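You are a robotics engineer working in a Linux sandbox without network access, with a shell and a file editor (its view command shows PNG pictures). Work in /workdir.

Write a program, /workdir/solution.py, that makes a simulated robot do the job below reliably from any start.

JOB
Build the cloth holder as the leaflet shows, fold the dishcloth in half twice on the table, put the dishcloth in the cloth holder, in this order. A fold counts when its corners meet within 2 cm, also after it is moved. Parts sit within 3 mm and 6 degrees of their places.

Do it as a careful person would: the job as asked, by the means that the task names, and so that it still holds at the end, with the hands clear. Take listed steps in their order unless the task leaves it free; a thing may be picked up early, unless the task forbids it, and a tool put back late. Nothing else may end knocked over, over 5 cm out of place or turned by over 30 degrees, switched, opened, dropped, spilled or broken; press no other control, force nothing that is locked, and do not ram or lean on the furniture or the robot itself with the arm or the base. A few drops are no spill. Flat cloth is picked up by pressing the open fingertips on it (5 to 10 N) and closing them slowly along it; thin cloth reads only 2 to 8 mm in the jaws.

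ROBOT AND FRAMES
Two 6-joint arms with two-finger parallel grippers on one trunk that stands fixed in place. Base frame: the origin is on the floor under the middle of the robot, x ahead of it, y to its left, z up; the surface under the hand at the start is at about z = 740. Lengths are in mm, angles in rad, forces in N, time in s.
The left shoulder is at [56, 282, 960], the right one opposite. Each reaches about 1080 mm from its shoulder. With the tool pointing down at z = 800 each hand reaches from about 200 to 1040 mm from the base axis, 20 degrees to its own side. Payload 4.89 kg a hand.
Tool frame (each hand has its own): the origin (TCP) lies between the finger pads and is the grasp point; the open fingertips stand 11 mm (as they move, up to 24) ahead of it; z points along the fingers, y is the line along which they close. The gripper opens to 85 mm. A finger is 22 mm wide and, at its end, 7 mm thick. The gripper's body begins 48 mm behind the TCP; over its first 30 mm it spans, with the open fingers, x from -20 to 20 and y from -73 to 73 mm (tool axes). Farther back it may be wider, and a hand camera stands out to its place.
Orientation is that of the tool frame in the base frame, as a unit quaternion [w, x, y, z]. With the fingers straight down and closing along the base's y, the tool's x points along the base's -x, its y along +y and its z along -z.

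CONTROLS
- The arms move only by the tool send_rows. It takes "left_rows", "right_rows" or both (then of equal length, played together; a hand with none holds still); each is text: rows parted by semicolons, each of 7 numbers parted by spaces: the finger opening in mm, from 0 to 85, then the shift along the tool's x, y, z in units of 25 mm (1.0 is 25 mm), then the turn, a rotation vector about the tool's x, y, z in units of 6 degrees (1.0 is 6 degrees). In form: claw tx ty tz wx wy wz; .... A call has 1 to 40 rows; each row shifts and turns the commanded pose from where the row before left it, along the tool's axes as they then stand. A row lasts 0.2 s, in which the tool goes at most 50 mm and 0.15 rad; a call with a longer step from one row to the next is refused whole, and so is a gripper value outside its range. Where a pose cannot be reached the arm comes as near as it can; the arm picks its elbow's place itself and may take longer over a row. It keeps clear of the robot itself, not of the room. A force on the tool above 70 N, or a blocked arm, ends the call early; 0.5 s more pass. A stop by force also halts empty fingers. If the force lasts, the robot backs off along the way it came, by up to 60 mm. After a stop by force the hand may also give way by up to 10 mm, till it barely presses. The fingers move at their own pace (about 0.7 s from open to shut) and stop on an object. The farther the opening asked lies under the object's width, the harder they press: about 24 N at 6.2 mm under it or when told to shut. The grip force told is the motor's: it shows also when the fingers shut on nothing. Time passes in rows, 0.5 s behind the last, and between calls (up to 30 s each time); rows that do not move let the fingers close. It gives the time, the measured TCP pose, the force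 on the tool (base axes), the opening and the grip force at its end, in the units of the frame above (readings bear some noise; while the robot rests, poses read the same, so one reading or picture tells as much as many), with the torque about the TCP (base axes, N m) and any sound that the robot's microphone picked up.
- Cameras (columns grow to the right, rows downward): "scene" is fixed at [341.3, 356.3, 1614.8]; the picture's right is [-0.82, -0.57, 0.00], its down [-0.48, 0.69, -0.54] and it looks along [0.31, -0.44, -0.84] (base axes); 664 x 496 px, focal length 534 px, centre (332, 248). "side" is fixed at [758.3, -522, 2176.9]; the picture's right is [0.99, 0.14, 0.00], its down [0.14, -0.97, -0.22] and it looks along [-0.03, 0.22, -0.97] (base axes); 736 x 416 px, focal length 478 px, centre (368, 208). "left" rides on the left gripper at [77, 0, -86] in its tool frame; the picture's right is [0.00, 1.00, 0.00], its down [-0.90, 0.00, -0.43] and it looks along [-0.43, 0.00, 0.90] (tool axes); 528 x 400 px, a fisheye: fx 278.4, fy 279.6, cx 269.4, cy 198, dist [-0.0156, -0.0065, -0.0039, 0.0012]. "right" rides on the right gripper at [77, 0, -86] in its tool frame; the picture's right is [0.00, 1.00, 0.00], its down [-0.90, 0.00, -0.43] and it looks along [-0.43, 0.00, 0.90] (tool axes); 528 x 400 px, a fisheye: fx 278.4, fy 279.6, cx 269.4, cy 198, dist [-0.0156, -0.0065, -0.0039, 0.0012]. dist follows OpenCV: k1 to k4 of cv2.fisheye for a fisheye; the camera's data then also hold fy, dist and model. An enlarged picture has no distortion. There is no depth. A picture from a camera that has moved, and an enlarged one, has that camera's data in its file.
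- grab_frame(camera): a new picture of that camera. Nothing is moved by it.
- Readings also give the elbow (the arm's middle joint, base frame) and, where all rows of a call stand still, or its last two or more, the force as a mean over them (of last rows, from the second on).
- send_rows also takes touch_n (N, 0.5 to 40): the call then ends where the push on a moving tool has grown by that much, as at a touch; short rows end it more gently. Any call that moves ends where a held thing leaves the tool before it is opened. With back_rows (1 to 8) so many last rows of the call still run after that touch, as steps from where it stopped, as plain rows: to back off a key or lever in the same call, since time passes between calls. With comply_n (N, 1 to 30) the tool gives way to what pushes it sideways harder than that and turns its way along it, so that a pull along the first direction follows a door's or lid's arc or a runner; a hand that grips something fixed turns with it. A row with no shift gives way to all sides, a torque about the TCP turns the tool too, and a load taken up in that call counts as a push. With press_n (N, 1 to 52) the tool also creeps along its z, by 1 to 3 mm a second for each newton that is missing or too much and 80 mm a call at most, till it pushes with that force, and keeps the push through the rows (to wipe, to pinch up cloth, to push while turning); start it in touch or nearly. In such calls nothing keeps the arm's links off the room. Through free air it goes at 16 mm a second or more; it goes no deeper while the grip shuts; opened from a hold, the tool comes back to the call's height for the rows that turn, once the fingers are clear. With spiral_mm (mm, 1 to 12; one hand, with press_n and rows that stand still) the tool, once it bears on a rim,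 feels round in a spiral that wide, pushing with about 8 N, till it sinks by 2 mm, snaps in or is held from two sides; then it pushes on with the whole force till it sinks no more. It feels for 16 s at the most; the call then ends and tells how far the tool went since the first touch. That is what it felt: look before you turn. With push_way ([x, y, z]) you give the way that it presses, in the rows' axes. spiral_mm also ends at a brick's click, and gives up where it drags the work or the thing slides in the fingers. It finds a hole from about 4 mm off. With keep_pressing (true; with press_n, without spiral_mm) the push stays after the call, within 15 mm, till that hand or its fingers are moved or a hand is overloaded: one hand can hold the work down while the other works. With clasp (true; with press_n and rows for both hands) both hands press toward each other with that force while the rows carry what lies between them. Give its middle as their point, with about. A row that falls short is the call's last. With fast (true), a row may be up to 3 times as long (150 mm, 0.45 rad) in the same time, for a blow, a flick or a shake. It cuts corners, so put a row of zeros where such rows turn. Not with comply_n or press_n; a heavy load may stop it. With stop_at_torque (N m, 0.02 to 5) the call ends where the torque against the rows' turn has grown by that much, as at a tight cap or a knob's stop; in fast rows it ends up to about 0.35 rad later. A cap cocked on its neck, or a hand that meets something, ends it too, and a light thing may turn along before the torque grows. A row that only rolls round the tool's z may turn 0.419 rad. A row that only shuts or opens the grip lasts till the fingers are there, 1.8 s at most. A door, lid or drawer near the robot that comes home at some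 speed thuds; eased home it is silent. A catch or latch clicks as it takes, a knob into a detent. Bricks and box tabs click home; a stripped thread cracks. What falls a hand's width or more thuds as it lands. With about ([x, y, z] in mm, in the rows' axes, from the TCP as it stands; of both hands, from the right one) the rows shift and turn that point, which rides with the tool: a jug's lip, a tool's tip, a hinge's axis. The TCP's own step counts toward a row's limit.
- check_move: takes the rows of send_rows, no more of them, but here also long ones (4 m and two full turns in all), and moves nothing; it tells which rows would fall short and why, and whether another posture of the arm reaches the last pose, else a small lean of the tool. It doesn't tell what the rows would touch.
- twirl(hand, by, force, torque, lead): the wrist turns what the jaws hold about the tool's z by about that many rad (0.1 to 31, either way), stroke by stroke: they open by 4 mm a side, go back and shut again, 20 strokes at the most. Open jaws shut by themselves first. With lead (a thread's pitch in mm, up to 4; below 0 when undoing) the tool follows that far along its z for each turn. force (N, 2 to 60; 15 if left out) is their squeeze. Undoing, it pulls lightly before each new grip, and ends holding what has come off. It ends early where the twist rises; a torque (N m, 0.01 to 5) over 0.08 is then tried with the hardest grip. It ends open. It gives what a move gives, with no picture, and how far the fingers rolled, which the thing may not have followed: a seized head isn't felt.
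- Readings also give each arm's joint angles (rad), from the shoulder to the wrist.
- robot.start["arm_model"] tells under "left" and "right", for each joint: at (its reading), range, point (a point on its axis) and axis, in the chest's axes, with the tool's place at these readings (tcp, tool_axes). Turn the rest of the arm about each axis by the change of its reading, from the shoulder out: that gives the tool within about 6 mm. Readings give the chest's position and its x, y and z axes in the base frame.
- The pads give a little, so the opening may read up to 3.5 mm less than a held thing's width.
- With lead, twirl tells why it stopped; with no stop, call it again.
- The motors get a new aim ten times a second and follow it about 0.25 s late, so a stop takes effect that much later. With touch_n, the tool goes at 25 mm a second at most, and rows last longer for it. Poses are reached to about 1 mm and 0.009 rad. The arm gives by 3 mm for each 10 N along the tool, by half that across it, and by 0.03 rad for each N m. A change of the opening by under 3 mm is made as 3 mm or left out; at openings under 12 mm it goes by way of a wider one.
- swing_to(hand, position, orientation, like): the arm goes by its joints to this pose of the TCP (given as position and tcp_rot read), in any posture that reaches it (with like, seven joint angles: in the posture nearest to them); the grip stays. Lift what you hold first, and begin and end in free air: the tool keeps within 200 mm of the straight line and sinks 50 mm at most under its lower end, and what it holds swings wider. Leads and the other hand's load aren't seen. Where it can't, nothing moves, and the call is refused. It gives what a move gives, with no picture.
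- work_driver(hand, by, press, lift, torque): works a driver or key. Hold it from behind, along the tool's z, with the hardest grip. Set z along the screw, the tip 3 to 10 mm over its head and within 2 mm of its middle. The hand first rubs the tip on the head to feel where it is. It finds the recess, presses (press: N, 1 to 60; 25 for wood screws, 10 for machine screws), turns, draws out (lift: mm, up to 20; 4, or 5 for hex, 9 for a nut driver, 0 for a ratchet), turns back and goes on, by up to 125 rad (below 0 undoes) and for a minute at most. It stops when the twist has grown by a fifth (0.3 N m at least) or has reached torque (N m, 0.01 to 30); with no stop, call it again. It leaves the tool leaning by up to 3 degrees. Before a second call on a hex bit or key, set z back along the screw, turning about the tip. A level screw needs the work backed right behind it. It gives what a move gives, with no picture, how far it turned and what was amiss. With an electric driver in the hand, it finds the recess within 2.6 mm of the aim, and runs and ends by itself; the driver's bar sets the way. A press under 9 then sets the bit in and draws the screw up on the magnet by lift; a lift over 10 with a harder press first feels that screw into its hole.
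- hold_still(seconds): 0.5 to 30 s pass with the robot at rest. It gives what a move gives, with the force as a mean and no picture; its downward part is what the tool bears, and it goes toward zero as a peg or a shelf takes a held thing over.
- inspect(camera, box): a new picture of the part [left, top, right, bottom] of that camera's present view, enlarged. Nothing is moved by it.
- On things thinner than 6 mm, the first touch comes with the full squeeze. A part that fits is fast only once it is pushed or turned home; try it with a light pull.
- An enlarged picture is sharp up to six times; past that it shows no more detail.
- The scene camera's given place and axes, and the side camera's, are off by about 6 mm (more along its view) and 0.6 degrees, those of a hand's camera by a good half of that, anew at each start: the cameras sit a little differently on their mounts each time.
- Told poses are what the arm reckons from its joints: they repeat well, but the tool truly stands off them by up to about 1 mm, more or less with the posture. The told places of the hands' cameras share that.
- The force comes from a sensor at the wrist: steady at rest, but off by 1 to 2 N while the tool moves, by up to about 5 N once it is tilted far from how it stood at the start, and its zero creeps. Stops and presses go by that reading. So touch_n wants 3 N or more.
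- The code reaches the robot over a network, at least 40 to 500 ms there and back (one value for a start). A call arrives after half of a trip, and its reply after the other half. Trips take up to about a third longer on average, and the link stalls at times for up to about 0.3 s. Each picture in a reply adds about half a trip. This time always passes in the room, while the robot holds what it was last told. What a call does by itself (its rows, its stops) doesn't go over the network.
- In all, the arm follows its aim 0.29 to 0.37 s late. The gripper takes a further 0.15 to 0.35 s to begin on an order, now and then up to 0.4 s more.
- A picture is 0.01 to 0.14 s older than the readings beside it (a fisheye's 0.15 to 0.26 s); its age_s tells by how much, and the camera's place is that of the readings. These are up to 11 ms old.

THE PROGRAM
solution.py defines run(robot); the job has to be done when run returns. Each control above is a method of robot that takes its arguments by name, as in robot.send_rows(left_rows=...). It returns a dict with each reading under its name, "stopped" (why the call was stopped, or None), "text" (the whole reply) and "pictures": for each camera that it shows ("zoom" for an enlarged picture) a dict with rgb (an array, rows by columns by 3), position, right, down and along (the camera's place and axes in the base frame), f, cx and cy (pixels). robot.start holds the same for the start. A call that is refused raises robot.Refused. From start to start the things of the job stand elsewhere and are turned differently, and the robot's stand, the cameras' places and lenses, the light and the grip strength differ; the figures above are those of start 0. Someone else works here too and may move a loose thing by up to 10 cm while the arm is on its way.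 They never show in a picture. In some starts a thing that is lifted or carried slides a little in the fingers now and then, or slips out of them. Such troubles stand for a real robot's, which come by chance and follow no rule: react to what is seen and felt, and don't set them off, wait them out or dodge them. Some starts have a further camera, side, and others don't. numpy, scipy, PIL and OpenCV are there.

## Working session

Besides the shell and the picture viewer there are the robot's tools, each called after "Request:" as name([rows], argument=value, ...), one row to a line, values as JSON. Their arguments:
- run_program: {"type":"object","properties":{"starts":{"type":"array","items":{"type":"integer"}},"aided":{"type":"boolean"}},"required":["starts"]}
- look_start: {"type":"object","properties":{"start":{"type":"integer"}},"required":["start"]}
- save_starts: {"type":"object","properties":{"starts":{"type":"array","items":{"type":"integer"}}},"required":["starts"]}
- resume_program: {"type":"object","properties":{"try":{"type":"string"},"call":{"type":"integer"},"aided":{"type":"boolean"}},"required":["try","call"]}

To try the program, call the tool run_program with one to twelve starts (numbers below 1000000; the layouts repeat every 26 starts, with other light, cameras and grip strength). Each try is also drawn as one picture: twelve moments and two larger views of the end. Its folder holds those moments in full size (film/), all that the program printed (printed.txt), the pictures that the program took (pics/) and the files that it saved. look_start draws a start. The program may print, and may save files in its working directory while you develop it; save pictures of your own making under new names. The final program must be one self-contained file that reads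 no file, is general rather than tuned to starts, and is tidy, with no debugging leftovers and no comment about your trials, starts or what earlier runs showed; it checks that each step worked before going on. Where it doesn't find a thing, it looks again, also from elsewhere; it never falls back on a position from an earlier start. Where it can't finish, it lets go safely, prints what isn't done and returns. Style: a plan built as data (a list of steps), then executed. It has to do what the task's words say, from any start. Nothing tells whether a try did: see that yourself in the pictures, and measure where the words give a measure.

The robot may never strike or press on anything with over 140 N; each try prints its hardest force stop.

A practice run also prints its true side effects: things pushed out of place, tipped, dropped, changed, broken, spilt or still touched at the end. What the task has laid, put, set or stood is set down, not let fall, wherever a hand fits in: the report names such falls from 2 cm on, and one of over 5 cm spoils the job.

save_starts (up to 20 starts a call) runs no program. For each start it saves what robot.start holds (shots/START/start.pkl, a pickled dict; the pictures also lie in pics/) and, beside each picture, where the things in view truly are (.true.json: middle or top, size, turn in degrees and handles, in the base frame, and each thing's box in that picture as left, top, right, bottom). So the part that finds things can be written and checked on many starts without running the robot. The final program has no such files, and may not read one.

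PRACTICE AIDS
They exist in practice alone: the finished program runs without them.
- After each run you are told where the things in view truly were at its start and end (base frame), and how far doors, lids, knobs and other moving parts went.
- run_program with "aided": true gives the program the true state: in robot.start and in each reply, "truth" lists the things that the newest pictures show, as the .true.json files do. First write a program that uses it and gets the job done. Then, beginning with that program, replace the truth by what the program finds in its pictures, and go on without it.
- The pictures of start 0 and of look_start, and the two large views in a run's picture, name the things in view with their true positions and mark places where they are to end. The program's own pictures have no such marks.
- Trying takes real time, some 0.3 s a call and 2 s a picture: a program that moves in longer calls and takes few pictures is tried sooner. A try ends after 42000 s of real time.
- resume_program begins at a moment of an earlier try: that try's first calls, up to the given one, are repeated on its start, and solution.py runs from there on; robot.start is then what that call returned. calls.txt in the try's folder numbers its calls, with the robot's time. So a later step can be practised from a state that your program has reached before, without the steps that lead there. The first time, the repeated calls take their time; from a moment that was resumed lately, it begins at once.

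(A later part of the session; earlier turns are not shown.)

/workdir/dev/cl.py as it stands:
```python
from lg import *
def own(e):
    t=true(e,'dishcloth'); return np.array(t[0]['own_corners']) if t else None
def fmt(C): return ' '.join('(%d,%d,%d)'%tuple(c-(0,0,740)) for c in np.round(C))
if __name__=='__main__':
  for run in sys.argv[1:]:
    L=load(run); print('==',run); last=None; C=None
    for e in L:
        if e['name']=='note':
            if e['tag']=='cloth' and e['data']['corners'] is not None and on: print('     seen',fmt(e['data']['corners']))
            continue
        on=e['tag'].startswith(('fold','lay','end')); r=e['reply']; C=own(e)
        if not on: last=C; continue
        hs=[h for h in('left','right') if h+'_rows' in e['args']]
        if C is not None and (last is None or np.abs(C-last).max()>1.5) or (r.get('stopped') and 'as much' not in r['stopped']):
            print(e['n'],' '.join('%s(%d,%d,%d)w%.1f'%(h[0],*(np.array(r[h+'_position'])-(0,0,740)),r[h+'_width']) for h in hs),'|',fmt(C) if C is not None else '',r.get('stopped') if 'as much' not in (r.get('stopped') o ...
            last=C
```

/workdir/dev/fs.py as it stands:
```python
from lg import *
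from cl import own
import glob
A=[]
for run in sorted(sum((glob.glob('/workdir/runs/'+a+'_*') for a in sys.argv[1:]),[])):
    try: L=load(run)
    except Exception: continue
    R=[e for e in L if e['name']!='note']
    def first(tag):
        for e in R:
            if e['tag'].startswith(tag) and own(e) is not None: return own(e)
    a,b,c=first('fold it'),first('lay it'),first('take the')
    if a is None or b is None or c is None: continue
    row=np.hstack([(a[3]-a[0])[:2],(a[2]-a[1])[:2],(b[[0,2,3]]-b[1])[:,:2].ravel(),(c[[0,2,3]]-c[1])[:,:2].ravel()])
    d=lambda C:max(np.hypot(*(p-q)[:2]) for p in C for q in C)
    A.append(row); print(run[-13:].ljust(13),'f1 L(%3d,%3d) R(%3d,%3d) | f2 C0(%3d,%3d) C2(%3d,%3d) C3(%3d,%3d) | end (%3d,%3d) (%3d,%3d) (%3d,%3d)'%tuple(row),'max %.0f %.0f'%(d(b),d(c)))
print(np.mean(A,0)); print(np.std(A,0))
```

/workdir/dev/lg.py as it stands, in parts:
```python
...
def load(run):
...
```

```bash
cd /workdir/dev; cat lay.py; python lay.py 035_start80 035_start81 035_start84 035_start86 035_start89 035_start90 035_start91 035_start95; python fs.py 035
```

```text
from lg import *
from cl import *
for run in sys.argv[1:]:
    L=load(run)
    E=[t for t in L[0]['reply']['truth'] if t['name']=='table'][0]['top'][0]-400
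    print('==',run,'edge',E)
    for e in L:
        if e['name']=='note' or not e['tag'].startswith('lay'): continue
        if 'left_rows' in e['args']:
            p,A=pose(e,'left')
            if A[2,2]>-0.95:
                print(e['n'],p-(E,0,740),'lean',round(np.degrees(np.arccos(-A[2,2]))),'w',e['reply']['left_width'],fmt(own(e)-(E,0,0)), e['reply']['left_wrist_force'],e['reply']['stopped'] or '')
== 035_start80 edge 395.0
78 [ -21.5 -139.3   15.5] lean 45 w 80.8 (-15,-191,21) (-20,-198,-1) (-21,-201,5) (-17,-198,12) [1.1, 1.9, -1.2] 
79 [   3.1 -140.1   14.1] lean 45 w 80.8 (-15,-191,21) (-20,-198,-1) (-21,-201,5) (-17,-198,12) [1.0, 1.5, -1.3] 
80 [   3.1 -140.    14. ] lean 45 w 65.5 (-15,-191,21) (-20,-198,-1) (-21,-201,5) (-17,-198,12) [1.0, 1.8, -1.7] 
81 [  -5.1 -139.5   26.9] lean 45 w 65.5 (-15,-191,21) (-20,-198,-1) (-21,-201,5) (-17,-198,12) [1.2, 1.6, -1.6] 
82 [  -5.1 -139.8   29. ] lean 45 w 9.2 (-9,-188,41) (-25,-187,9) (-26,-194,16) (-19,-194,22) [0.2, 0.9, 3.0] 
83 [259.5 178.1 220. ] lean 45 w 8.8 (257,130,234) (232,139,202) (235,127,200) (244,123,213) [1.3, 1.2, -1.8] 
84 [148.3 180.7  45.9] lean 45 w 8.8 (144,133,59) (130,135,30) (135,120,32) (135,125,38) [2.1, 1.0, 0.8] 
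85 [162.7 180.2  60. ] lean 45 w 50.4 (136,133,53) (130,135,27) (135,121,31) (135,126,39) [1.0, 1.3, -1.3] 
86 [113.4 181.2  92.3] lean 45 w 50.4 (128,133,35) (128,134,17) (133,120,21) (133,123,27) [1.9, 1.3, -1.5] 
== 035_start81 edge 395.0
95 [-23.3  13.5  13.6] lean 45 w 79.9 (-16,-41,21) (-20,-49,-1) (-22,-53,4) (-18,-49,11) [-1.2, 0.3, -1.3] 
96 [ 1.  11.2 15. ] lean 45 w 79.9 (-16,-41,21) (-20,-49,-1) (-22,-53,4) (-18,-49,11) [-1.1, 1.4, -0.8] 
97 [ 0.9 11.1 15.1] lean 45 w 65.9 (-16,-41,21) (-20,-49,-1) (-22,-53,4) (-18,-49,11) [-0.6, 1.6, -1.0] 
98 [-5.6 10.7 27. ] lean 45 w 65.9 (-16,-41,21) (-20,-49,-1) (-22,-53,4) (-18,-49,11) [-1.7, 1.0, -1.2] 
99 [-6.6 11.  28.8] lean 45 w 9.2 (-11,-38,40) (-25,-38,9) (-26,-45,17) (-20,-46,23) [-3.4, 0.7, 3.4] 
100 [253.4 324.6 218.5] lean 45 w 8.9 (251,275,231) (227,283,201) (229,272,199) (239,267,213) [-1.4, 1.1, -2.2] 
101 [143.5 328.3  47.2] lean 45 w 9.2 (139,280,59) (124,283,29) (131,267,33) (131,270,40) [-1.1, 1.1, 1.0] 
102 [158.4 327.6  60.7] lean 45 w 50.3 (131,281,53) (123,283,25) (130,268,31) (131,271,38) [-2.5, 1.6, -1.4] 
103 [107.8 329.4  92.5] lean 45 w 50.3 (123,280,36) (122,281,17) (128,267,21) (129,269,27) [-0.9, 1.0, -1.0] 
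== 035_start84 edge 445.0
100 [ -24.9 -101.6   15.4] lean 45 w 80.4 (-15,-154,19) (-22,-143,-3) (-23,-145,5) (-16,-163,7) [-0.4, 1.3, 0.3] 
101 [   0.  -101.4   15.3] lean 45 w 80.4 (-15,-154,19) (-22,-143,-3) (-23,-145,5) (-16,-163,7) [-0.4, 0.8, 0.1] 
102 [  -0.1 -101.5   15.3] lean 45 w 66.3 (-15,-154,19) (-22,-143,-3) (-23,-145,5) (-16,-163,7) [-0.6, 0.8, 0.2] 
103 [  -7.6 -101.7   26.4] lean 45 w 66.3 (-15,-154,19) (-22,-143,-3) (-23,-145,5) (-16,-163,7) [-0.1, 0.6, 0.1] 
104 [  -7.  -101.9   29. ] lean 45 w 9.3 (-12,-155,25) (-17,-133,10) (-20,-141,14) (-15,-163,16) [0.7, 1.3, 4.9] 
105 [204.3 220.1 218.1] lean 45 w 8.7 (198,167,215) (192,191,200) (189,183,204) (187,164,198) [0.1, 1.0, -0.1] 
106 [ 92.2 225.   46.6] lean 45 w 8.7 (86,172,44) (81,194,26) (79,185,32) (84,163,33) [0.0, 1.1, 2.9] 
107 [106.9 225.   60.3] lean 45 w 50.4 (85,173,50) (83,190,33) (82,183,38) (85,164,37) [-0.4, 0.5, 0.2] 
108 [ 57.2 226.8  91.7] lean 45 w 50.4 (76,174,34) (79,187,17) (77,183,23) (84,164,21) [0.4, 1.1, -0.1] 
== 035_start86 edge 445.0
98 [-22.8 -92.3  14.5] lean 45 w 80.9 (-14,-142,22) (-21,-149,0) (-20,-154,7) (-16,-147,13) [-1.2, 0.9, -0.9] 
99 [ -0.2 -90.2  15. ] lean 45 w 80.9 (-14,-142,22) (-21,-149,0) (-20,-154,7) (-16,-147,13) [-0.6, 1.0, -1.5] 
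100 [ -0.3 -90.2  15.1] lean 45 w 65.7 (-14,-142,22) (-21,-149,0) (-20,-154,7) (-16,-147,13) [-0.4, 0.9, -1.4] 
101 [ -6.8 -91.4  27.8] lean 45 w 65.7 (-14,-142,22) (-21,-149,0) (-20,-154,7) (-16,-147,13) [-0.4, 1.1, -1.5] 
102 [ -6.6 -91.4  29.1] lean 45 w 9.2 (-4,-142,38) (-20,-142,8) (-18,-151,15) (-13,-145,21) [-0.4, 0.9, 1.2] 
103 [209.6 228.5 217.8] lean 45 w 9.2 (218,179,230) (187,188,192) (190,177,192) (204,173,212) [-0.9, 0.9, -1.0] 
104 [ 98.2 225.6  46.5] lean 45 w 9.2 (105,175,56) (81,183,25) (91,165,30) (92,171,38) [-1.0, 0.6, 0.8] 
105 [112.8 226.4  60.2] lean 45 w 49.7 (93,177,52) (81,183,24) (91,165,30) (91,173,40) [-1.2, 1.1, -1.2] 
106 [ 62.1 225.4  92.3] lean 45 w 49.7 (85,177,37) (80,179,17) (89,165,22) (89,171,28) [-0.8, 1.1, -1.2] 
== 035_start89 edge 445.0
125 [-21.6 -41.5  13.2] lean 45 w 80.9 (-15,-94,21) (-18,-100,0) (-18,-101,6) (-15,-100,12) [0.8, 2.3, -2.1] 
126 [  2.6 -42.9  15. ] lean 45 w 80.9 (-15,-94,21) (-18,-100,0) (-18,-101,6) (-15,-100,12) [0.4, 2.2, -2.3] 
127 [  2.6 -42.9  15.1] lean 45 w 66.8 (-15,-94,21) (-18,-100,0) (-18,-101,6) (-15,-100,12) [0.5, 2.3, -2.2] 
128 [ -4.5 -42.9  26.9] lean 45 w 66.8 (-15,-94,21) (-18,-100,0) (-18,-101,6) (-15,-100,12) [0.9, 2.0, -2.7] 
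129 [ -5.  -43.   28.7] lean 45 w 9.6 (-10,-94,36) (-20,-93,10) (-18,-98,19) (-15,-98,24) [0.0, 2.1, 0.3] 
130 [215.6 278.7 218.7] lean 45 w 9.6 (215,228,227) (199,232,202) (201,226,206) (208,224,214) [0.5, 1.7, -2.7] 
131 [105.1 272.8  47.2] lean 45 w 9.6 (103,222,54) (90,226,30) (96,217,38) (99,217,43) [0.7, 2.0, -1.5] 
132 [119.2 273.3  60.9] lean 45 w 49.9 (97,224,53) (89,226,28) (94,217,33) (97,218,39) [0.4, 2.0, -2.4] 
133 [ 69.3 271.2  93.3] lean 45 w 49.9 (88,224,35) (87,224,17) (93,215,23) (96,216,28) [1.0, 2.0, -2.2] 
== 035_start90 edge 495.0
98 [ -21.5 -150.4   15.8] lean 45 w 80.5 (-16,-203,21) (-19,-206,0) (-17,-210,6) (-19,-208,11) [0.9, 0.1, -0.3] 
99 [   1.  -148.6   14.8] lean 45 w 80.5 (-16,-203,21) (-19,-206,0) (-17,-210,6) (-19,-208,11) [0.7, 0.1, -0.2] 
100 [   1.  -148.5   14.8] lean 45 w 66.4 (-16,-203,21) (-19,-206,0) (-17,-210,6) (-19,-208,11) [0.9, 0.2, -0.4] 
101 [  -5.9 -148.4   26.9] lean 45 w 66.4 (-16,-203,21) (-19,-206,0) (-17,-210,6) (-19,-208,11) [1.3, -0.8, -0.2] 
102 [  -6.4 -148.8   28.7] lean 45 w 10.0 (-13,-201,36) (-21,-199,9) (-19,-206,15) (-20,-204,21) [-0.5, -0.5, 4.1] 
103 [207.9 166.5 220.2] lean 45 w 9.7 (206,113,230) (186,124,200) (190,113,199) (193,111,210) [0.8, 0.2, -0.5] 
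104 [ 97.6 165.9  46. ] lean 45 w 9.7 (93,113,54) (83,121,24) (91,106,30) (87,109,38) [0.8, 0.3, 1.3] 
105 [111.  166.5  59.8] lean 45 w 50.5 (86,115,49) (82,121,22) (91,106,28) (87,110,34) [0.4, -0.6, -0.5] 
106 [ 60.9 165.3  91.5] lean 45 w 50.5 (80,114,35) (81,120,17) (90,106,21) (86,108,26) [1.5, 0.1, 0.8] 
== 035_start91 edge 595.0
88 [ -22.7 -102.8   16.1] lean 45 w 80.3 (-15,-156,22) (-18,-159,-1) (-17,-163,6) (-19,-160,11) [0.2, -1.8, -1.2] 
89 [   0.3 -101.6   14.6] lean 45 w 80.3 (-15,-156,22) (-18,-159,-1) (-17,-163,6) (-19,-160,11) [-0.1, -1.4, -1.1] 
90 [   0.2 -101.7   14.7] lean 45 w 66.4 (-15,-156,22) (-18,-159,-1) (-17,-163,6) (-19,-160,11) [0.0, -1.2, -1.1] 
91 [  -7.1 -102.6   26.4] lean 45 w 66.4 (-15,-156,22) (-18,-159,-1) (-17,-163,6) (-19,-160,11) [0.5, -1.4, -0.7] 
92 [  -7.5 -102.9   29.5] lean 45 w 8.8 (-8,-155,39) (-21,-153,12) (-18,-160,17) (-20,-157,23) [-1.5, -1.4, 4.4] 
93 [190.6 215.  220.7] lean 45 w 8.8 (191,163,234) (171,170,205) (175,159,205) (175,161,213) [0.4, -1.3, -1.3] 
94 [ 83.  221.4  45.9] lean 45 w 8.8 (80,169,56) (69,174,25) (73,163,30) (69,166,37) [0.4, -1.9, 0.7] 
95 [ 97.2 220.5  59.6] lean 45 w 50.9 (70,171,49) (68,174,24) (73,163,30) (69,167,36) [0.1, -1.5, -1.5] 
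96 [ 46.8 223.9  91.5] lean 45 w 50.9 (63,171,34) (67,173,17) (71,162,22) (67,165,27) [-0.1, -2.2, -1.2] 
== 035_start95 edge 595.0
117 [ -22.8 -152.9   16.3] lean 45 w 80.6 (-14,-205,20) (-16,-213,0) (-16,-213,8) (-11,-218,12) [2.2, 0.9, 1.7] 
118 [   1.  -151.6   15.4] lean 45 w 80.3 (-14,-205,20) (-16,-213,0) (-16,-213,8) (-11,-218,12) [2.0, 1.0, 0.9] 
119 [   0.9 -151.6   15.4] lean 45 w 66.9 (-14,-205,20) (-16,-213,0) (-16,-213,8) (-11,-218,12) [2.0, 0.6, 1.3] 
120 [  -6.2 -151.2   26.6] lean 45 w 66.9 (-14,-205,20) (-16,-213,0) (-16,-213,8) (-11,-218,12) [2.5, 1.0, 1.2] 
121 [  -6.4 -152.2   28.8] lean 45 w 9.3 (-8,-204,37) (-18,-207,10) (-15,-211,20) (-12,-217,24) [1.2, 1.4, 5.3] 
122 [191.8 168.9 218.5] lean 45 w 9.3 (194,117,230) (175,117,201) (182,111,209) (185,103,212) [2.5, 1.2, 1.3] 
123 [ 80.4 168.   47.2] lean 45 w 9.3 (81,116,57) (64,121,25) (74,108,38) (77,101,42) [2.6, 1.2, 2.6] 
124 [ 94.8 168.   61. ] lean 45 w 50.9 (71,117,53) (64,121,23) (73,108,33) (74,103,38) [2.4, 1.2, 1.4] 
125 [ 44.9 167.7  92.4] lean 45 w 50.9 (64,117,37) (63,119,18) (70,108,25) (73,102,30) [2.2, 0.9, 1.5] 
s/035_start80 f1 L( -2,-11) R(  0, -2) | f2 C0(  8,  7) C2(  0, -3) C3(  5,  0) | end (  0, -1) (  5,-14) (  5,-11) max 13 15
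s/035_start81 f1 L( -4,-11) R(  0, -4) | f2 C0(  6,  8) C2( -1, -4) C3(  3,  0) | end (  1, -1) (  6,-14) (  7,-12) max 14 15
s/035_start84 f1 L( -2,-12) R(  1, -2) | f2 C0(  9,-12) C2(  1, -3) C3(  8,-21) | end ( -3,-13) ( -2, -4) (  5,-23) max 22 24
s/035_start86 f1 L( -3,-12) R(  2, -4) | f2 C0(  9,  7) C2(  2, -4) C3(  6,  2) | end (  5, -2) (  9,-14) (  9, -8) max 13 17
s/035_start89 f1 L(  0, -9) R(  1, -1) | f2 C0(  5,  5) C2(  0, -1) C3(  4,  0) | end (  1,  0) (  6, -9) (  9, -8) max 8 12
s/035_start90 f1 L( -2, -9) R(  3, -3) | f2 C0(  4,  3) C2(  2, -3) C3(  0, -2) | end ( -1, -6) (  9,-14) (  5,-12) max 6 17
s/035_start91 f1 L( -5,-12) R(  3, -3) | f2 C0(  6,  3) C2(  2, -3) C3(  0, -1) | end ( -4, -2) (  4,-11) (  0, -8) max 7 12
s/035_start95 f1 L( -2,-11) R(  6,  1) | f2 C0(  3,  8) C2(  1,  0) C3(  5, -5) | end (  1, -2) (  7,-11) ( 10,-17) max 13 20
[ -2.5 -10.9   2.   -2.2   6.2   3.6   0.9  -2.6   3.9  -3.4   0.   -3.4   5.5 -11.4   6.2 -12.4]
[1.4 1.2 1.9 1.6 2.1 6.2 1.1 1.3 2.6 6.9 2.6 4.  3.3 3.3 3.  4.9]
```

```bash
cd /workdir/dev; cat src/b_vision.py
```

```text
# ---------------------------------------------------------------- the parts

BASE_HALF = 120.0
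FLOOR = TABLE + 14          # the top of the holder's base
SOCKET = 104.0              # from the base's middle lines to its sockets
SOCKET_DEPTH = 14.0
POST_LENGTH = 68.0
POST_THICK = 40.0           # length of a post's thick end, on which the rails rest
BAR = 14.0                  # width and height of a rail, and a post's diameter
BOARD = TABLE + 10          # the top of the board that the parts come on
CLOTH_TOP = TABLE + 5
CLOTH_LEVELS = (CLOTH_TOP, TABLE + 14, TABLE + 25)      # of the top layer, by the number of folds
CLOTH_SIDE = 305.0
HEM = 5.0

LIGHT = (0.33, 0.33, 0.33)
TEAL = (-1.0, 0.5, 0.5)
STRIPE = (0.0, -1.0, 0.7)
ANY = (0.0, 0.0, 0.0)


def arc(middle, radius, tint, count, start=0.0, sweep=2 * np.pi):
    """Edge points along a level circle; each row holds a place, its normal and the tint that falls along it."""
    angles = start + sweep * (np.arange(count) + 0.5) / count
    normals = np.column_stack([np.cos(angles), np.sin(angles), 0 * angles])
    return np.hstack([middle + abs(radius) * normals, np.sign(radius) * normals, np.tile(tint, (count, 1))])


def segment(start, end, normal, tint, count):
    return np.hstack([np.linspace(start, end, count), np.tile([*normal, *tint], (count, 1))])


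def base_edges(eye):
    """The stripes and socket rims; the origin is the middle of the floor and x points to the back side."""
    edges = []
    for out, along in ((heading(a), heading(a + np.pi / 2)) for a in (-np.pi / 2, 0, np.pi / 2)):
        for sign in (-1, 1):
            side, end = (SOCKET + 6 * sign) * out, SOCKET * out + 86 * sign * along
            edges.append(segment(side - 80 * along, side + 80 * along, sign * out, STRIPE, 20))
            edges.append(segment(end - 3 * out, end + 3 * out, sign * along, STRIPE, 3))
    for x, y in ((1, 1), (1, -1), (-1, 1), (-1, -1)):
        edges += [arc((SOCKET * x, SOCKET * y, SOCKET_DEPTH), radius, LIGHT, 12) for radius in (11.2, -8.45)]
    return np.vstack(edges)


def rail_edges(eye):
    """A rail's outline as seen from the eye; the origin is the middle of its top and x runs along it."""
    edges = []
    for sign in (-1, 1):
        edges.append(segment((-90, 7 * sign, -1), (90, 7 * sign, -1), (0, sign, 0), TEAL, 24))
        edges.append(arc((SOCKET * sign, 0, -0.2), 10.5, TEAL, 20, np.arccos(sign) - 2.2, 4.4))
    edges = np.vstack(edges)
    facing = np.sum((eye - edges[:, :3]) * edges[:, 3:6], axis=1) > 0
    edges[facing, 2] = -BAR - edges[facing, 2]
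    return np.vstack([edges] + [arc((SOCKET * sign, 0, 0), -6.2, LIGHT, 10) for sign in (-1, 1)])


def post_edges(eye):
    """A post's outline as seen from the eye; the origin is its thick end and z runs along it."""
    front = bearing(eye)
    edges = []
    for side in (heading(front + np.pi / 2), heading(front - np.pi / 2)):
        edges.append(segment(4.5 * side + 46 * UP, 4.5 * side + 65 * UP, side, ANY, 5))
        edges.append(segment(7 * side + 14 * UP, 7 * side + 38 * UP, side, ANY, 4))
    edges.append(arc(POST_LENGTH * UP, 3.0, LIGHT, 14))
    edges.append(arc(POST_THICK * UP, 6.8, LIGHT, 16, front - 2.2, 4.4))
    return np.vstack(edges)


class Part:
    """A rigid part's pose; play is how far a fit may shift and turn it along and about its own axes."""

    def __init__(self, edges, position, axes, play):
        self.edges, self.position, self.axes, self.play = edges, np.array(position, float), axes, np.array(play)
        self.support = 0.0

    def at(self, x, y=0.0, z=0.0):
        return self.position + self.axes @ (x, y, z)

    @property
    def yaw(self):
        return bearing(self.axes[:, 0])

    def nudged(self, change):
        change = change * self.play
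        return self.position + self.axes @ change[:3], self.axes @ turn(change[3:])


def base_part(position, yaw):
    return Part(base_edges, at_height(position, FLOOR), turn(yaw * UP), (20, 20, 0, 0, 0, 0.2))


def rail_part(position, axes):
    return Part(rail_edges, position, axes, (20, 20, 8, 0.05, 0.1, 0.2))


def post_part(position, height_play=0):
    return Part(post_edges, position, np.eye(3), (20, 20, height_play, 0, 0, 0))


# ---------------------------------------------------------------- fitting parts to edges

def falls(profiles, tints):
    """How steeply each colour profile loses its tint or, without a tint, changes at all."""
    slopes = -np.gradient(cv2.GaussianBlur(profiles, (9, 1), 1.5), axis=1)
    return np.where(tints.any(axis=1)[:, None], np.einsum('nkc,nc->nk', slopes, tints),
                    np.linalg.norm(slopes, axis=2) / np.sqrt(3))


class Trace:
    """The edges that one view shows near a part's outline."""

    def __init__(self, part, view, reach):
        edges = part.edges((view.eye - part.position) @ part.axes)
        points, normals = part.position + edges[:, :3] @ part.axes.T, edges[:, 3:6] @ part.axes.T
        offsets = np.linspace(-reach, reach, 31)
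        profiles, seen = view.sample(points[:, None] + normals[:, None] * offsets[:, None])
        slopes = falls(profiles, edges[:, 6:])
        peaks = slopes.argmax(axis=1)
        crest = np.maximum(slopes - 0.5 * slopes.max(axis=1, keepdims=True), 1e-9)
        close = np.abs(np.arange(31) - peaks[:, None]) <= 6
        found = points + normals * np.average(np.tile(offsets, (len(edges), 1)), 1, crest * close)[:, None]
        contrast = np.sum(slopes * close, axis=1)
        keep = seen.all(axis=1) & (contrast > 6) & (peaks > 1) & (peaks < 29)
        self.view, self.model, self.in_view = view, edges[keep, :3], seen.all(axis=1).sum()
        self.weights = np.sqrt(np.minimum(contrast[keep] / 30, 1))
        tangents = np.cross(part.axes[:, 2], normals)
        self.planes = unit(np.cross(view.local(found), view.local(found + tangents)))[keep]

    def misses(self, position, axes, mount=None):
        """By how many mm the outline misses the traced edges with the part at a pose."""
        return np.sum(self.view.local(position + self.model @ axes.T, mount) * self.planes, axis=1)


def fit(parts, views, reaches=(5, 3, 2), mount=None):
    """Moves parts onto the edges in the views; given a camera's mount, it corrects that as well."""
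    mount_play = np.array([3, 3, 4, 0.006, 0.006, 0.006])
    for reach in reaches:
        traces = [[Trace(part, view, reach) for view in views] for part in parts]

        def misses(values):
            values = values.reshape(-1, 6)
            errors = np.concatenate([
                trace.misses(*part.nudged(change), values[-1] * mount_play if trace.view.mount is mount else None)
                * trace.weights for part, change, own in zip(parts, values, traces) for trace in own])
            tolerance = reach / 8
            return np.append(errors / (1 + (errors / tolerance) ** 2) ** 0.35, 0.3 * values)

        start = np.append(np.zeros(6 * len(parts)), [] if mount is None else mount / mount_play)
        best = least_squares(misses, start, max_nfev=30).x.reshape(-1, 6)
        if mount is not None:
            mount[:] = best[-1] * mount_play
        for part, change, own in zip(parts, best, traces):
            part.position, part.axes = part.nudged(change)
            hits = sum(np.sum(np.abs(trace.misses(part.position, part.axes)) < 0.6) for trace in own)
            part.support = hits / max(sum(trace.in_view for trace in own), 30)


def best_fit(guesses, views):
    for guess in guesses:
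        fit([guess], views, (7, 4, 2.5))
    return max(guesses, key=lambda guess: guess.support)


# ---------------------------------------------------------------- finding things by their colours

class Map:
    """What some views show of a level plane, on a grid whose rows run along x and columns along y."""

    def __init__(self, views, middle, half, grain):
        self.grain = grain
        self.corner = np.array(middle) - (*np.broadcast_to(half, 2), 0)
        rows, columns = np.indices(np.int32(2 * np.broadcast_to(half, 2) / grain))
        self.points = self.place(rows, columns)
        self.rgb, self.seen = np.zeros(self.points.shape, np.float32), np.zeros(rows.shape, bool)
        nearest = np.full(rows.shape, np.inf)
        for view in views:
            rgb, seen = view.sample(self.points)
            distance = np.linalg.norm(self.points - view.eye, axis=2)
            use = seen & (distance < nearest)
            self.rgb[use], self.seen[use], nearest[use] = rgb[use], True, distance[use]
        logs = np.log(cv2.GaussianBlur(self.rgb, (0, 0), 0.6) + 12)
        red, yellow = logs[..., 0] - logs[..., 1], logs[..., 1] - logs[..., 2]
        self.dark = self.rgb.max(axis=2) < 40
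        self.cloth = (red > 0.3) & (yellow > 0.65)
        self.wood = (red > 0.06) & (red < 0.32) & (yellow > 0.14) & (yellow < 0.5)
        self.stripe = (red > 0.09) & (red < 0.4) & (yellow < 0.7 * red)
        self.rail = red < -0.3
        self.slate = (abs(red + 0.13) < 0.08) & (abs(yellow + 0.14) < 0.08)
        self.grey = (abs(red) < 0.2) & (abs(yellow) < 0.3)
        self.table = (abs(red) < 0.06) & (abs(yellow) < 0.08) & ~self.dark

    def place(self, row, column):
        return self.corner + self.grain * np.stack([row, column, 0 * row], axis=-1)

    def matches(self, image, pattern, size, angles):
        """For each cell, the best match of a pattern(along, across) with an image(angle), and that angle."""
        x, y = self.grain * (np.indices((2 * int(size / self.grain) + 1,) * 2) - int(size / self.grain))
        scores = np.array([cv2.filter2D(np.float32(image(a)), -1, np.float32(pattern(
            x * np.cos(a) + y * np.sin(a), y * np.cos(a) - x * np.sin(a))), borderType=cv2.BORDER_CONSTANT)
            for a in angles]) * self.grain ** 2
        return scores.max(axis=0), angles[scores.argmax(axis=0)]


def best_cell(scores):
    return np.unravel_index(scores.argmax(), scores.shape)


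def largest_patch(mask):
    count, labels, stats, _ = cv2.connectedComponentsWithStats(np.uint8(mask))
    return labels == 1 + stats[1:, cv2.CC_STAT_AREA].argmax() if count > 1 else mask


def grown(mask, cells):
    return cv2.dilate(np.uint8(mask), np.ones((2 * cells + 1,) * 2)) > 0


def shrunk(mask, cells):
    return cv2.erode(np.uint8(mask), np.ones((2 * cells + 1,) * 2), borderValue=0) > 0


def wide_map(views):
    return Map(views, (750, 0, CLOTH_TOP), (450, 900), 4)


def spot_cloth(views):
    """The middle of as much of the cloth as the views show."""
    top = wide_map(views)
    cloth = largest_patch(top.cloth)
    return top.points[cloth].mean(axis=0) if cloth.sum() * top.grain ** 2 > 70 ** 2 else None


def spot_board(views, table_edge):
    top = wide_map(views)
    board = largest_patch((top.slate | top.rail) & (top.points[..., 0] > table_edge + 15))
    return top.points[board].mean(axis=0) if board.sum() * top.grain ** 2 > 120 ** 2 else None


def table_white(view):
    """The colour that a view gives to the bare table round the cloth."""
    top = wide_map([view])
    cloth = largest_patch(top.cloth)
    colours = top.rgb[grown(cloth, 12) & ~grown(cloth, 4) & top.seen]
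    greys = colours[np.ptp(np.log(colours + 12), axis=1) < 0.4]
    if len(greys) < 50:
        raise Trouble('the table round the cloth is not in view')
    return np.median(greys[greys[:, 2] >= np.median(greys[:, 2])], axis=0)


def find_base(views, middle, half):
    top = Map(views, at_height(middle, FLOOR), half, 3)
    evidence = np.where(top.wood | top.stripe, 1, np.where(top.cloth | top.rail | top.dark, 0, -1))
    scores, angles = top.matches(lambda _: evidence, lambda u, v: np.maximum(abs(u), abs(v)) < BASE_HALF,
                                 175, np.radians(np.arange(-45, 45, 1.5)))
    cell = best_cell(scores)
    if scores[cell] < BASE_HALF ** 2:
        return None
    near = Map(views, top.points[cell], 180, 1.5)

    def bare_front(yaw):
        u, v, _ = np.moveaxis((near.points - top.points[cell]) @ turn(yaw * UP), -1, 0)
        band = (abs(u + SOCKET) < 9) & (abs(v) < 80)
        return near.wood[band].mean() - 2 * near.stripe[band].mean() + 0.1 * np.cos(yaw)

    yaw = max(angles[cell] + np.arange(-1, 3) * np.pi / 2, key=bare_front)
    base = best_fit([base_part(top.points[cell] + turn(yaw * UP) @ (x, y, 0), yaw)
                     for x, y in ((0, 0), (9, 0), (-9, 0), (0, 9), (0, -9))], views)
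    return base if base.support > 0.2 else None


def find_rails(views, middle, half):
    top = Map(views, middle, half, 2)
    left_over, rails = top.rail.copy(), []
    for _ in range(3):
        scores, angles = top.matches(lambda _: left_over, lambda u, v: (abs(u) < 114) * np.clip(8 - abs(v), 0, 2) / 2,
                                     118, np.radians(np.arange(-90, 90, 2)))
        cell = best_cell(cv2.GaussianBlur(scores, (0, 0), 1))
        if scores[cell] < 110 * BAR:
            break
        rail = rail_part(top.points[cell], turn(angles[cell] * UP))
        local = (top.points - rail.position) @ rail.axes
        left_over &= (abs(local[..., 0]) > 122) | (abs(local[..., 1]) > 10)
        rails.append(rail)
    return rails


def peaks(scores, least, spacing, count):
    """The cells of the highest local maxima of a score."""
    cells = np.argwhere((scores >= cv2.dilate(scores, np.ones((spacing, spacing)))) & (scores > least))
    return sorted(map(tuple, cells), key=lambda cell: -scores[cell])[:count]


def find_standing_posts(views, middle, half):
    """Posts that stand on the level of a point, the clearest first."""
    top = Map(views, middle, half, 1.5)
    edges = post_edges(heading(0))
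    scores, counts = np.zeros(top.seen.shape), np.zeros(top.seen.shape)
    for view in views:
        front = unit((view.eye - top.points) * (1, 1, 0) + 1e-6)
        frames = np.stack([front, np.cross(UP, front), np.broadcast_to(UP, front.shape)], axis=-1)
        for edge in edges:
            (inside, seen), (outside, _) = (view.sample(top.points + frames @ (edge[:3] + side * edge[3:6]))
                                            for side in (-1.1, 1.1))
            step = inside - outside
            contrast = step @ edge[6:] if edge[6:].any() else np.abs(step).mean(axis=2)
            scores += seen * np.tanh(contrast / 15)
            counts += seen
    scores /= np.maximum(counts, 0.7 * len(views) * len(edges))
    posts = [post_part(top.points[cell], 8) for cell in peaks(scores, 0.45, 15, 8)]
    for post in posts:
        fit([post], views, (2.5, 2))
    return sorted((post for post in posts if post.support > 0.5), key=lambda post: -post.support)


def find_lying_posts(views, middle, half):
    """The middles and bearings of posts that lie near a point; each is a grey gleam between dark flanks."""
    top = Map(views, at_height(middle, TABLE + 14), half, 1.5)
    shine = np.log(cv2.GaussianBlur(top.rgb.min(axis=2), (0, 0), 0.7) + 12)

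    def gleam(angle):
        across = heading(angle + np.pi / 2)[:2] / top.grain
        flanks = [ndimage.shift(shine, side * across, order=1) for side in (-6, 6)]
        return np.clip(4 * (shine - np.maximum(*flanks)), 0, 1) * top.grey

    def pattern(u, v):
        return np.clip(2.5 - abs(v), 0, 1) * ((abs(u) < 32) - 1.5 * (abs(abs(u) - 47) < 8)) / 256

    scores, angles = top.matches(gleam, pattern, 56, np.radians(np.arange(-90, 90, 4)))
    scores = cv2.GaussianBlur(scores, (0, 0), 0.8) * shrunk(top.seen, 24)
    return [(top.points[cell], angles[cell]) for cell in peaks(scores, 0.58, 25, 6)]


def find_post_on_cloth(view, middle):
    """The thick end of a post that lies in the midst of the cloth, and the bearing from there to its thin end."""
    top = Map([view], at_height(middle, CLOTH_TOP + BAR / 2), 55, 0.5)
    points = top.points[largest_patch(top.seen & ~top.cloth)]
    if not 400 < len(points) * top.grain ** 2 < 1200:
        return None
    centre = points.mean(axis=0)
    along = np.linalg.svd(points - centre, full_matrices=False)[2][0]
    run = (points - centre) @ along
    to_middle = along * (run.max() + run.min()) / 2
    return centre + to_middle - unit(to_middle) * POST_LENGTH / 2, bearing(to_middle)


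def find_table_edge(views, behind):
    """The x of the table's front edge before a point on the table."""
    top = Map(views, at_height(behind - (150, 0, 0), TABLE), (150, 200), 1)
    share = top.table.sum(axis=1) / np.maximum(top.seen.sum(axis=1), 50)
    in_view = top.seen.sum(axis=1) > 100
    rise = np.convolve(share, np.repeat([1, -1], 8) / 8, 'same') * (np.convolve(in_view, np.ones(17), 'same') > 16)
    return top.points[rise.argmax(), 0, 0] if rise.max() > 0.3 else None


class Sheet:
    """The top layer of the cloth; each side runs from a corner to the next."""

    ORDER = ((-1, 1), (-1, -1), (1, -1), (1, 1))      # near left, near right, far right, far left

    def __init__(self, outline):
        self.outline = outline
        yaw = wrap(np.radians(cv2.minAreaRect(np.float32(outline[:, :2]))[2]), np.pi / 2)
        self.corners = np.array([self.corner(turn(yaw * UP) * (x, y, 1)) for x, y in self.ORDER])
        self.middle = self.corners.mean(axis=0)
        self.yaw = bearing(self.corners[0] - self.corners[1]) - np.pi / 2
        self.sides = flat_distance(self.corners.T, np.roll(self.corners, -1, axis=0).T)

    def corner(self, outward):
        """Where the outer sides of the hem meet, at the corner that lies along two outward axes."""
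        local = self.outline @ outward
        rough = local[np.argmax(local[:, 0] + local[:, 1])]
        back = rough - local
        lines = []
        for axis in (0, 1):
            run, depth = back[:, 1 - axis], back[:, axis]
            use = (run > 5) & (run < 40) & (abs(depth) < 0.7 * run)
            lines.append(np.polyfit(run[use], depth[use] - HEM, 1) if use.sum() > 8 else (0, -HEM))
        meeting = np.linalg.solve([[1, -lines[0][0]], [-lines[1][0], 1]], [lines[0][1], lines[1][1]])
        return outward @ (rough - (*meeting, 0))


def find_cloth(views, middle, half):
    """The cloth's top layer at the level of a point, if all of it is in view."""
    top = Map(views, middle, half, 1)
    mask = cv2.morphologyEx(np.uint8(top.cloth), cv2.MORPH_OPEN, np.ones((5, 5)))
    outline = max(cv2.findContours(mask, cv2.RETR_EXTERNAL, cv2.CHAIN_APPROX_NONE)[0],
                  key=cv2.contourArea, default=None)
    if outline is None or cv2.contourArea(outline) < 80 ** 2:
        return None
    columns, rows = outline[:, 0].T
    return Sheet(top.points[rows, columns]) if shrunk(top.seen, 2)[rows, columns].all() else None
```

```bash
cd /workdir/dev; cat lg.py v.py tile.py tap.py hook.py; cat > f4.py <<'EOF'
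from lg import *
from cl import own
import glob
for run in sorted(sum((glob.glob('/workdir/runs/'+a+'_*') for a in sys.argv[1:]),[])):
    try: L=load(run)
    except Exception: continue
    R=[e for e in L if e['name']!='note' and e['tag'].startswith('fold it')]
    i=[k for k,e in enumerate(R) if 'press_n' in e['args']]
    if not i: continue
    i=i[0]; b=own(R[0])
    seen=[e['data']['corners'] for e in L if e['name']=='note' and e['tag']=='cloth' and e['n']<R[i]['n']][-1]
    c=own(R[i+3]); p=own(R[i])
    print(run[-11:],'seen0-C0',(seen[0]-b[0])[:2].round(),'seen0-C3',(seen[0]-b[3])[:2].round(),'seen1-C1',(seen[1]-b[1])[:2].round(),'seen1-C2',(seen[1]-b[2])[:2].round(),'far',(seen[3]-b[0])[:2].round(),(seen[2]-b[1])[:2].round(),'drag',(p[1]-b[1])[:2].round(),'res',(c[0]-c[1])[:2].round())
EOF
python f4.py 035 034
```

```text
import pickle,glob,cv2,numpy as np,sys,os
from scipy.spatial.transform import Rotation
np.set_printoptions(precision=1, suppress=True, linewidth=220)
def load(run):
    if not os.path.isdir(run): run=sorted(glob.glob(f'/workdir/runs/*{run}'))[-1]
    out=[]
    with open(run+'/log.pkl','rb') as f:
        while True:
            try: e=pickle.load(f)
            except EOFError: break
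            e['run']=run; out.append(e)
    F=sorted((f for f in glob.glob(run+'/pics/*.png') if not os.path.basename(f).startswith('000_')),key=lambda f:int(os.path.basename(f).split('_')[0]))
    P=[e for e in out if e['name'] in('inspect','grab_frame')]
    for e,f in zip(P[::-1],F[::-1]): e['file']=f
    return out
def pic(e,cam=None):
    P=e['reply']['pictures']; cam=cam or next(iter(P))
    return dict(P[cam],rgb=cv2.imread(e.get('file') or f"{e['run']}/pics/000_{cam}.png")[...,::-1].copy())
def pics(L,tag=None,cam=None): return [e for e in L if e['name'] in('inspect','grab_frame') and (tag is None or e['tag']==tag) and (cam is None or e['args']['camera']==cam)]
def true(e,name): return [t for t in e['reply'].get('truth') or [] if t['name']==name and 'centre' in t]
def pose(e,h):
    r=e['reply']; w,x,y,z=r[h+'_tcp_rot']; return np.array(r[h+'_position']),Rotation.from_quat([x,y,z,w]).as_matrix()
def extra(r): return {k:v for k,v in r.items() if not k.startswith(('left_','right_','chest','left joints','right joints','stopped in','stops so far')) and k not in('text','truth','pictures','time_s','arm_model') and v is not None}
def events(L,lo=0,hi=1e9,allc=False):
    last={}
    for e in L:
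        if e['name']=='note': continue
        r=e['reply']; ch=[]
        for t in r.get('truth') or []:
            if 'centre' not in t: continue
            k=(t['name'],tuple(t['centre']),t.get('yaw'),t.get('tilt'))
            if k not in last and e['n']>0: ch.append(f"{t['name'].split()[-1]}{[int(v) for v in t['centre']]} y{t.get('yaw')} t{t.get('tilt')}")
            last[k]=1
        if lo<=e['n']<=hi and (ch or allc or r.get('stopped')):
            hs=[h for h in('left','right') if h+'_rows' in e['args']]
            s=' '.join(f"{h[0]}{np.array(r[h+'_position'])} w{r[h+'_width']} F{np.array(r[h+'_wrist_force'])}" for h in hs if h+'_position' in r)
            x=extra(r) if e['name']=='send_rows' else ''
            print(e['n'],e['tag'][:18],e['name'][:4],r.get('time_s'),s,'|',*ch,str(x)[:260] if x else '')
if __name__=='__main__':
    a=sys.argv; events(load(a[1]),int(a[2]) if len(a)>2 else 0,int(a[3]) if len(a)>3 else 1e9,len(a)>4)
import sys,glob; sys.path.insert(0,'/workdir/dev')
from lg import *
from tile import tile
for f in sorted(glob.glob('/workdir/dev/src/*.py')): exec(compile(open(f).read(),f,'exec'))
import time
def draw(v,parts,k=2):
    im=cv2.resize(np.clip(v.rgb,0,255).astype(np.uint8)[...,::-1],None,fx=k,fy=k)
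    for p in parts:
        e=p.edges((v.eye-p.position)@p.axes); u,w=v.pixels(v.local(p.position+e[:,:3]@p.axes.T))
        for a,b in zip(u,w):
            if abs(a)<5000 and abs(b)<5000: cv2.circle(im,(int(a*k),int(b*k)),1,(0,0,255),-1)
    return im
def nearest(e,name,P): return min(true(e,name),key=lambda t:np.linalg.norm(t['centre']-P))
import sys,cv2,numpy as np,os
def tile(files,out,cols=3,w=None):
    ims=[cv2.imread(f) if isinstance(f,str) else f for f in files]
    if w: ims=[cv2.resize(i,(w,int(i.shape[0]*w/i.shape[1])),interpolation=cv2.INTER_AREA) for i in ims]
    H=max(i.shape[0] for i in ims);W=max(i.shape[1] for i in ims)
    rows=(len(ims)+cols-1)//cols
    o=np.zeros((rows*H,cols*W,3),np.uint8)
    for k,i in enumerate(ims):
        i=i.copy()
        if isinstance(files[k],str): cv2.putText(i,os.path.basename(files[k])[:-4],(3,14),0,.45,(0,255,255),1)
        o[k//cols*H:k//cols*H+i.shape[0],k%cols*W:k%cols*W+i.shape[1]]=i
    cv2.imwrite(out,o)
if __name__=='__main__':
    tile(sys.argv[4:],sys.argv[1],int(sys.argv[2]),int(sys.argv[3]))


# ---- dev-only logging
import pickle as _pk, time as _tm
np.set_printoptions(precision=1, suppress=True, linewidth=200)
class Tap:
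    def __init__(s, robot):
        s._r=robot; s.start=robot.start; s.Refused=robot.Refused; s._f=open('log.pkl','wb'); s.n=0; s.truth=robot.start.get('truth'); s.tag=''; s._t=_tm.time()
        s._put('start',{},robot.start)
    def _put(s,name,k,o):
        d={a:b for a,b in o.items() if a!='pictures'}
        d['pictures']={c:{a:b for a,b in p.items() if a!='rgb'} for c,p in (o.get('pictures') or {}).items()}
        _pk.dump(dict(n=s.n,name=name,args=k,reply=d,tag=s.tag,wall=_tm.time()-s._t),s._f); s._f.flush()
    def note(s,tag,data):
        _pk.dump(dict(n=s.n,name='note',tag=tag,data=data),s._f); s._f.flush()
    def true(s,name): return [t for t in (s.truth or []) if t['name']==name and 'centre' in t]
    def __getattr__(s,name):
        f=getattr(s._r,name)
        def g(**k):
            o=f(**k); s.n+=1; s._put(name,k,o)
            if o.get('truth'): s.truth=o['truth']
            return o
        return g

_run=run; _carry=carry_out; _fit=fit; _T=None
def carry_out(bench,name,*a):
    _T.tag=name
    r=bench.arms.robot; bench.arms.robot=None; fv=bench.arms.first_view
    try: _T.note('state',_pk.dumps(_plain(bench)))
    finally: bench.arms.robot=r
    return _carry(bench,name,*a)
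def _plain(b):
    a=b.arms
    return dict(edge=b.edge,board=b.board,base=b.base and (b.base.position,b.base.yaw),home=b.home and (b.home.position,b.home.yaw),cloth=b.cloth and b.cloth.outline,mount=a.mount,white=a.white,claw=a.claw,filled=b.filled,railed=b.railed,camera=a.camera,shoulder=a.shoulder,
        extra={k:v for k,v in vars(b).items() if k in('corners','stack','folds','hem_yaw')})
def fit(parts,views,*a,**k):
    before=[p.position.copy() for p in parts]
    _fit(parts,views,*a,**k)
    import sys
    for p,b in zip(parts,before): _T.note('fit',dict(by=sys._getframe(1).f_code.co_name,kind=p.edges.__name__,pos=p.position,axes=p.axes,sup=p.support,moved=p.position-b))
def run(robot):
    global _T
    _T=Tap(robot); _run(_T); _T.tag='end'; _T.hold_still(seconds=0.5); print('wall',round(_tm.time()-_T._t))
_find_cloth=find_cloth
def find_cloth(views,middle,half):
    s=_find_cloth(views,middle,half)
    _T.note('cloth',dict(corners=s and s.corners,middle=middle,mount=views[0].mount.copy(),folds=None))
    return s
034_start79 seen0-C0 [ -0. -11.] seen0-C3 [-2.  1.] seen1-C1 [ 9. -2.] seen1-C2 [-0.  1.] far [155.   2.] [157.  -6.] drag [-2. 17.] res [18. -3.]
034_start80 seen0-C0 [ -1. -11.] seen0-C3 [-2. -0.] seen1-C1 [ 5. -3.] seen1-C2 [2. 0.] far [156.  -5.] [155.  -8.] drag [-2. 18.] res [20. -4.]
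034_start82 seen0-C0 [  2. -10.] seen0-C3 [0. 0.] seen1-C1 [ 5. -3.] seen1-C2 [-1. -1.] far [156.  -6.] [155. -11.] drag [-4. 20.] res [10. -3.]
034_start83 seen0-C0 [ 0. -9.] seen0-C3 [-1.  0.] seen1-C1 [ 3. -2.] seen1-C2 [-1. -0.] far [156.  -5.] [156. -11.] drag [ 0. 20.] res [7. 2.]
034_start85 seen0-C0 [ 1. -7.] seen0-C3 [-3.  0.] seen1-C1 [3. 1.] seen1-C2 [1. 1.] far [154.  -4.] [156. -10.] drag [-1. 20.] res [6. 1.]
034_start87 seen0-C0 [-3. -7.] seen0-C3 [-2.  1.] seen1-C1 [-3.  1.] seen1-C2 [-2.  0.] far [154.  -4.] [153. -11.] drag [ 0. 20.] res [ 6. 10.]
034_start88 seen0-C0 [ -5. -12.] seen0-C3 [-1.  0.] seen1-C1 [ 1. -4.] seen1-C2 [-3.  1.] far [152.  -2.] [154.  -7.] drag [-3. 20.] res [17. -1.]
034_start94 seen0-C0 [ -5. -11.] seen0-C3 [-2.  1.] seen1-C1 [ 1. -4.] seen1-C2 [-3. -1.] far [152.  -5.] [156. -12.] drag [-1. 20.] res [18. -3.]
035_start80 seen0-C0 [ -2. -11.] seen0-C3 [-0. -0.] seen1-C1 [ 2. -4.] seen1-C2 [ 2. -2.] far [155.  -4.] [157. -10.] drag [-1. 19.] res [8. 7.]
035_start81 seen0-C0 [ -6. -10.] seen0-C3 [-2.  1.] seen1-C1 [ 0. -4.] seen1-C2 [ 0. -0.] far [152.  -3.] [155. -11.] drag [-1. 18.] res [6. 8.]
035_start84 seen0-C0 [ -4. -17.] seen0-C3 [-2. -5.] seen1-C1 [ 0. -4.] seen1-C2 [-1. -2.] far [150.  -3.] [157.  -9.] drag [-1. 21.] res [  9. -12.]
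035_start86 seen0-C0 [ -7. -12.] seen0-C3 [-4. -0.] seen1-C1 [ 2. -4.] seen1-C2 [-0. -0.] far [151.  -6.] [156. -11.] drag [-2. 19.] res [9. 7.]
035_start89 seen0-C0 [ -3. -10.] seen0-C3 [-3. -1.] seen1-C1 [ 2. -2.] seen1-C2 [ 1. -1.] far [154.  -5.] [156. -11.] drag [ 0. 20.] res [5. 5.]
035_start90 seen0-C0 [-4. -9.] seen0-C3 [-2. -0.] seen1-C1 [ 3. -3.] seen1-C2 [-0.  0.] far [152.  -3.] [155.  -6.] drag [-1. 19.] res [4. 3.]
035_start91 seen0-C0 [ -5. -12.] seen0-C3 [0. 0.] seen1-C1 [ 0. -2.] seen1-C2 [-3.  1.] far [152.  -4.] [153.  -7.] drag [-3. 20.] res [6. 3.]
035_start95 seen0-C0 [ -3. -11.] seen0-C3 [-1.  0.] seen1-C1 [ 3. -0.] seen1-C2 [-3. -1.] far [152.   0.] [156.  -6.] drag [ 0. 18.] res [3. 8.]
```

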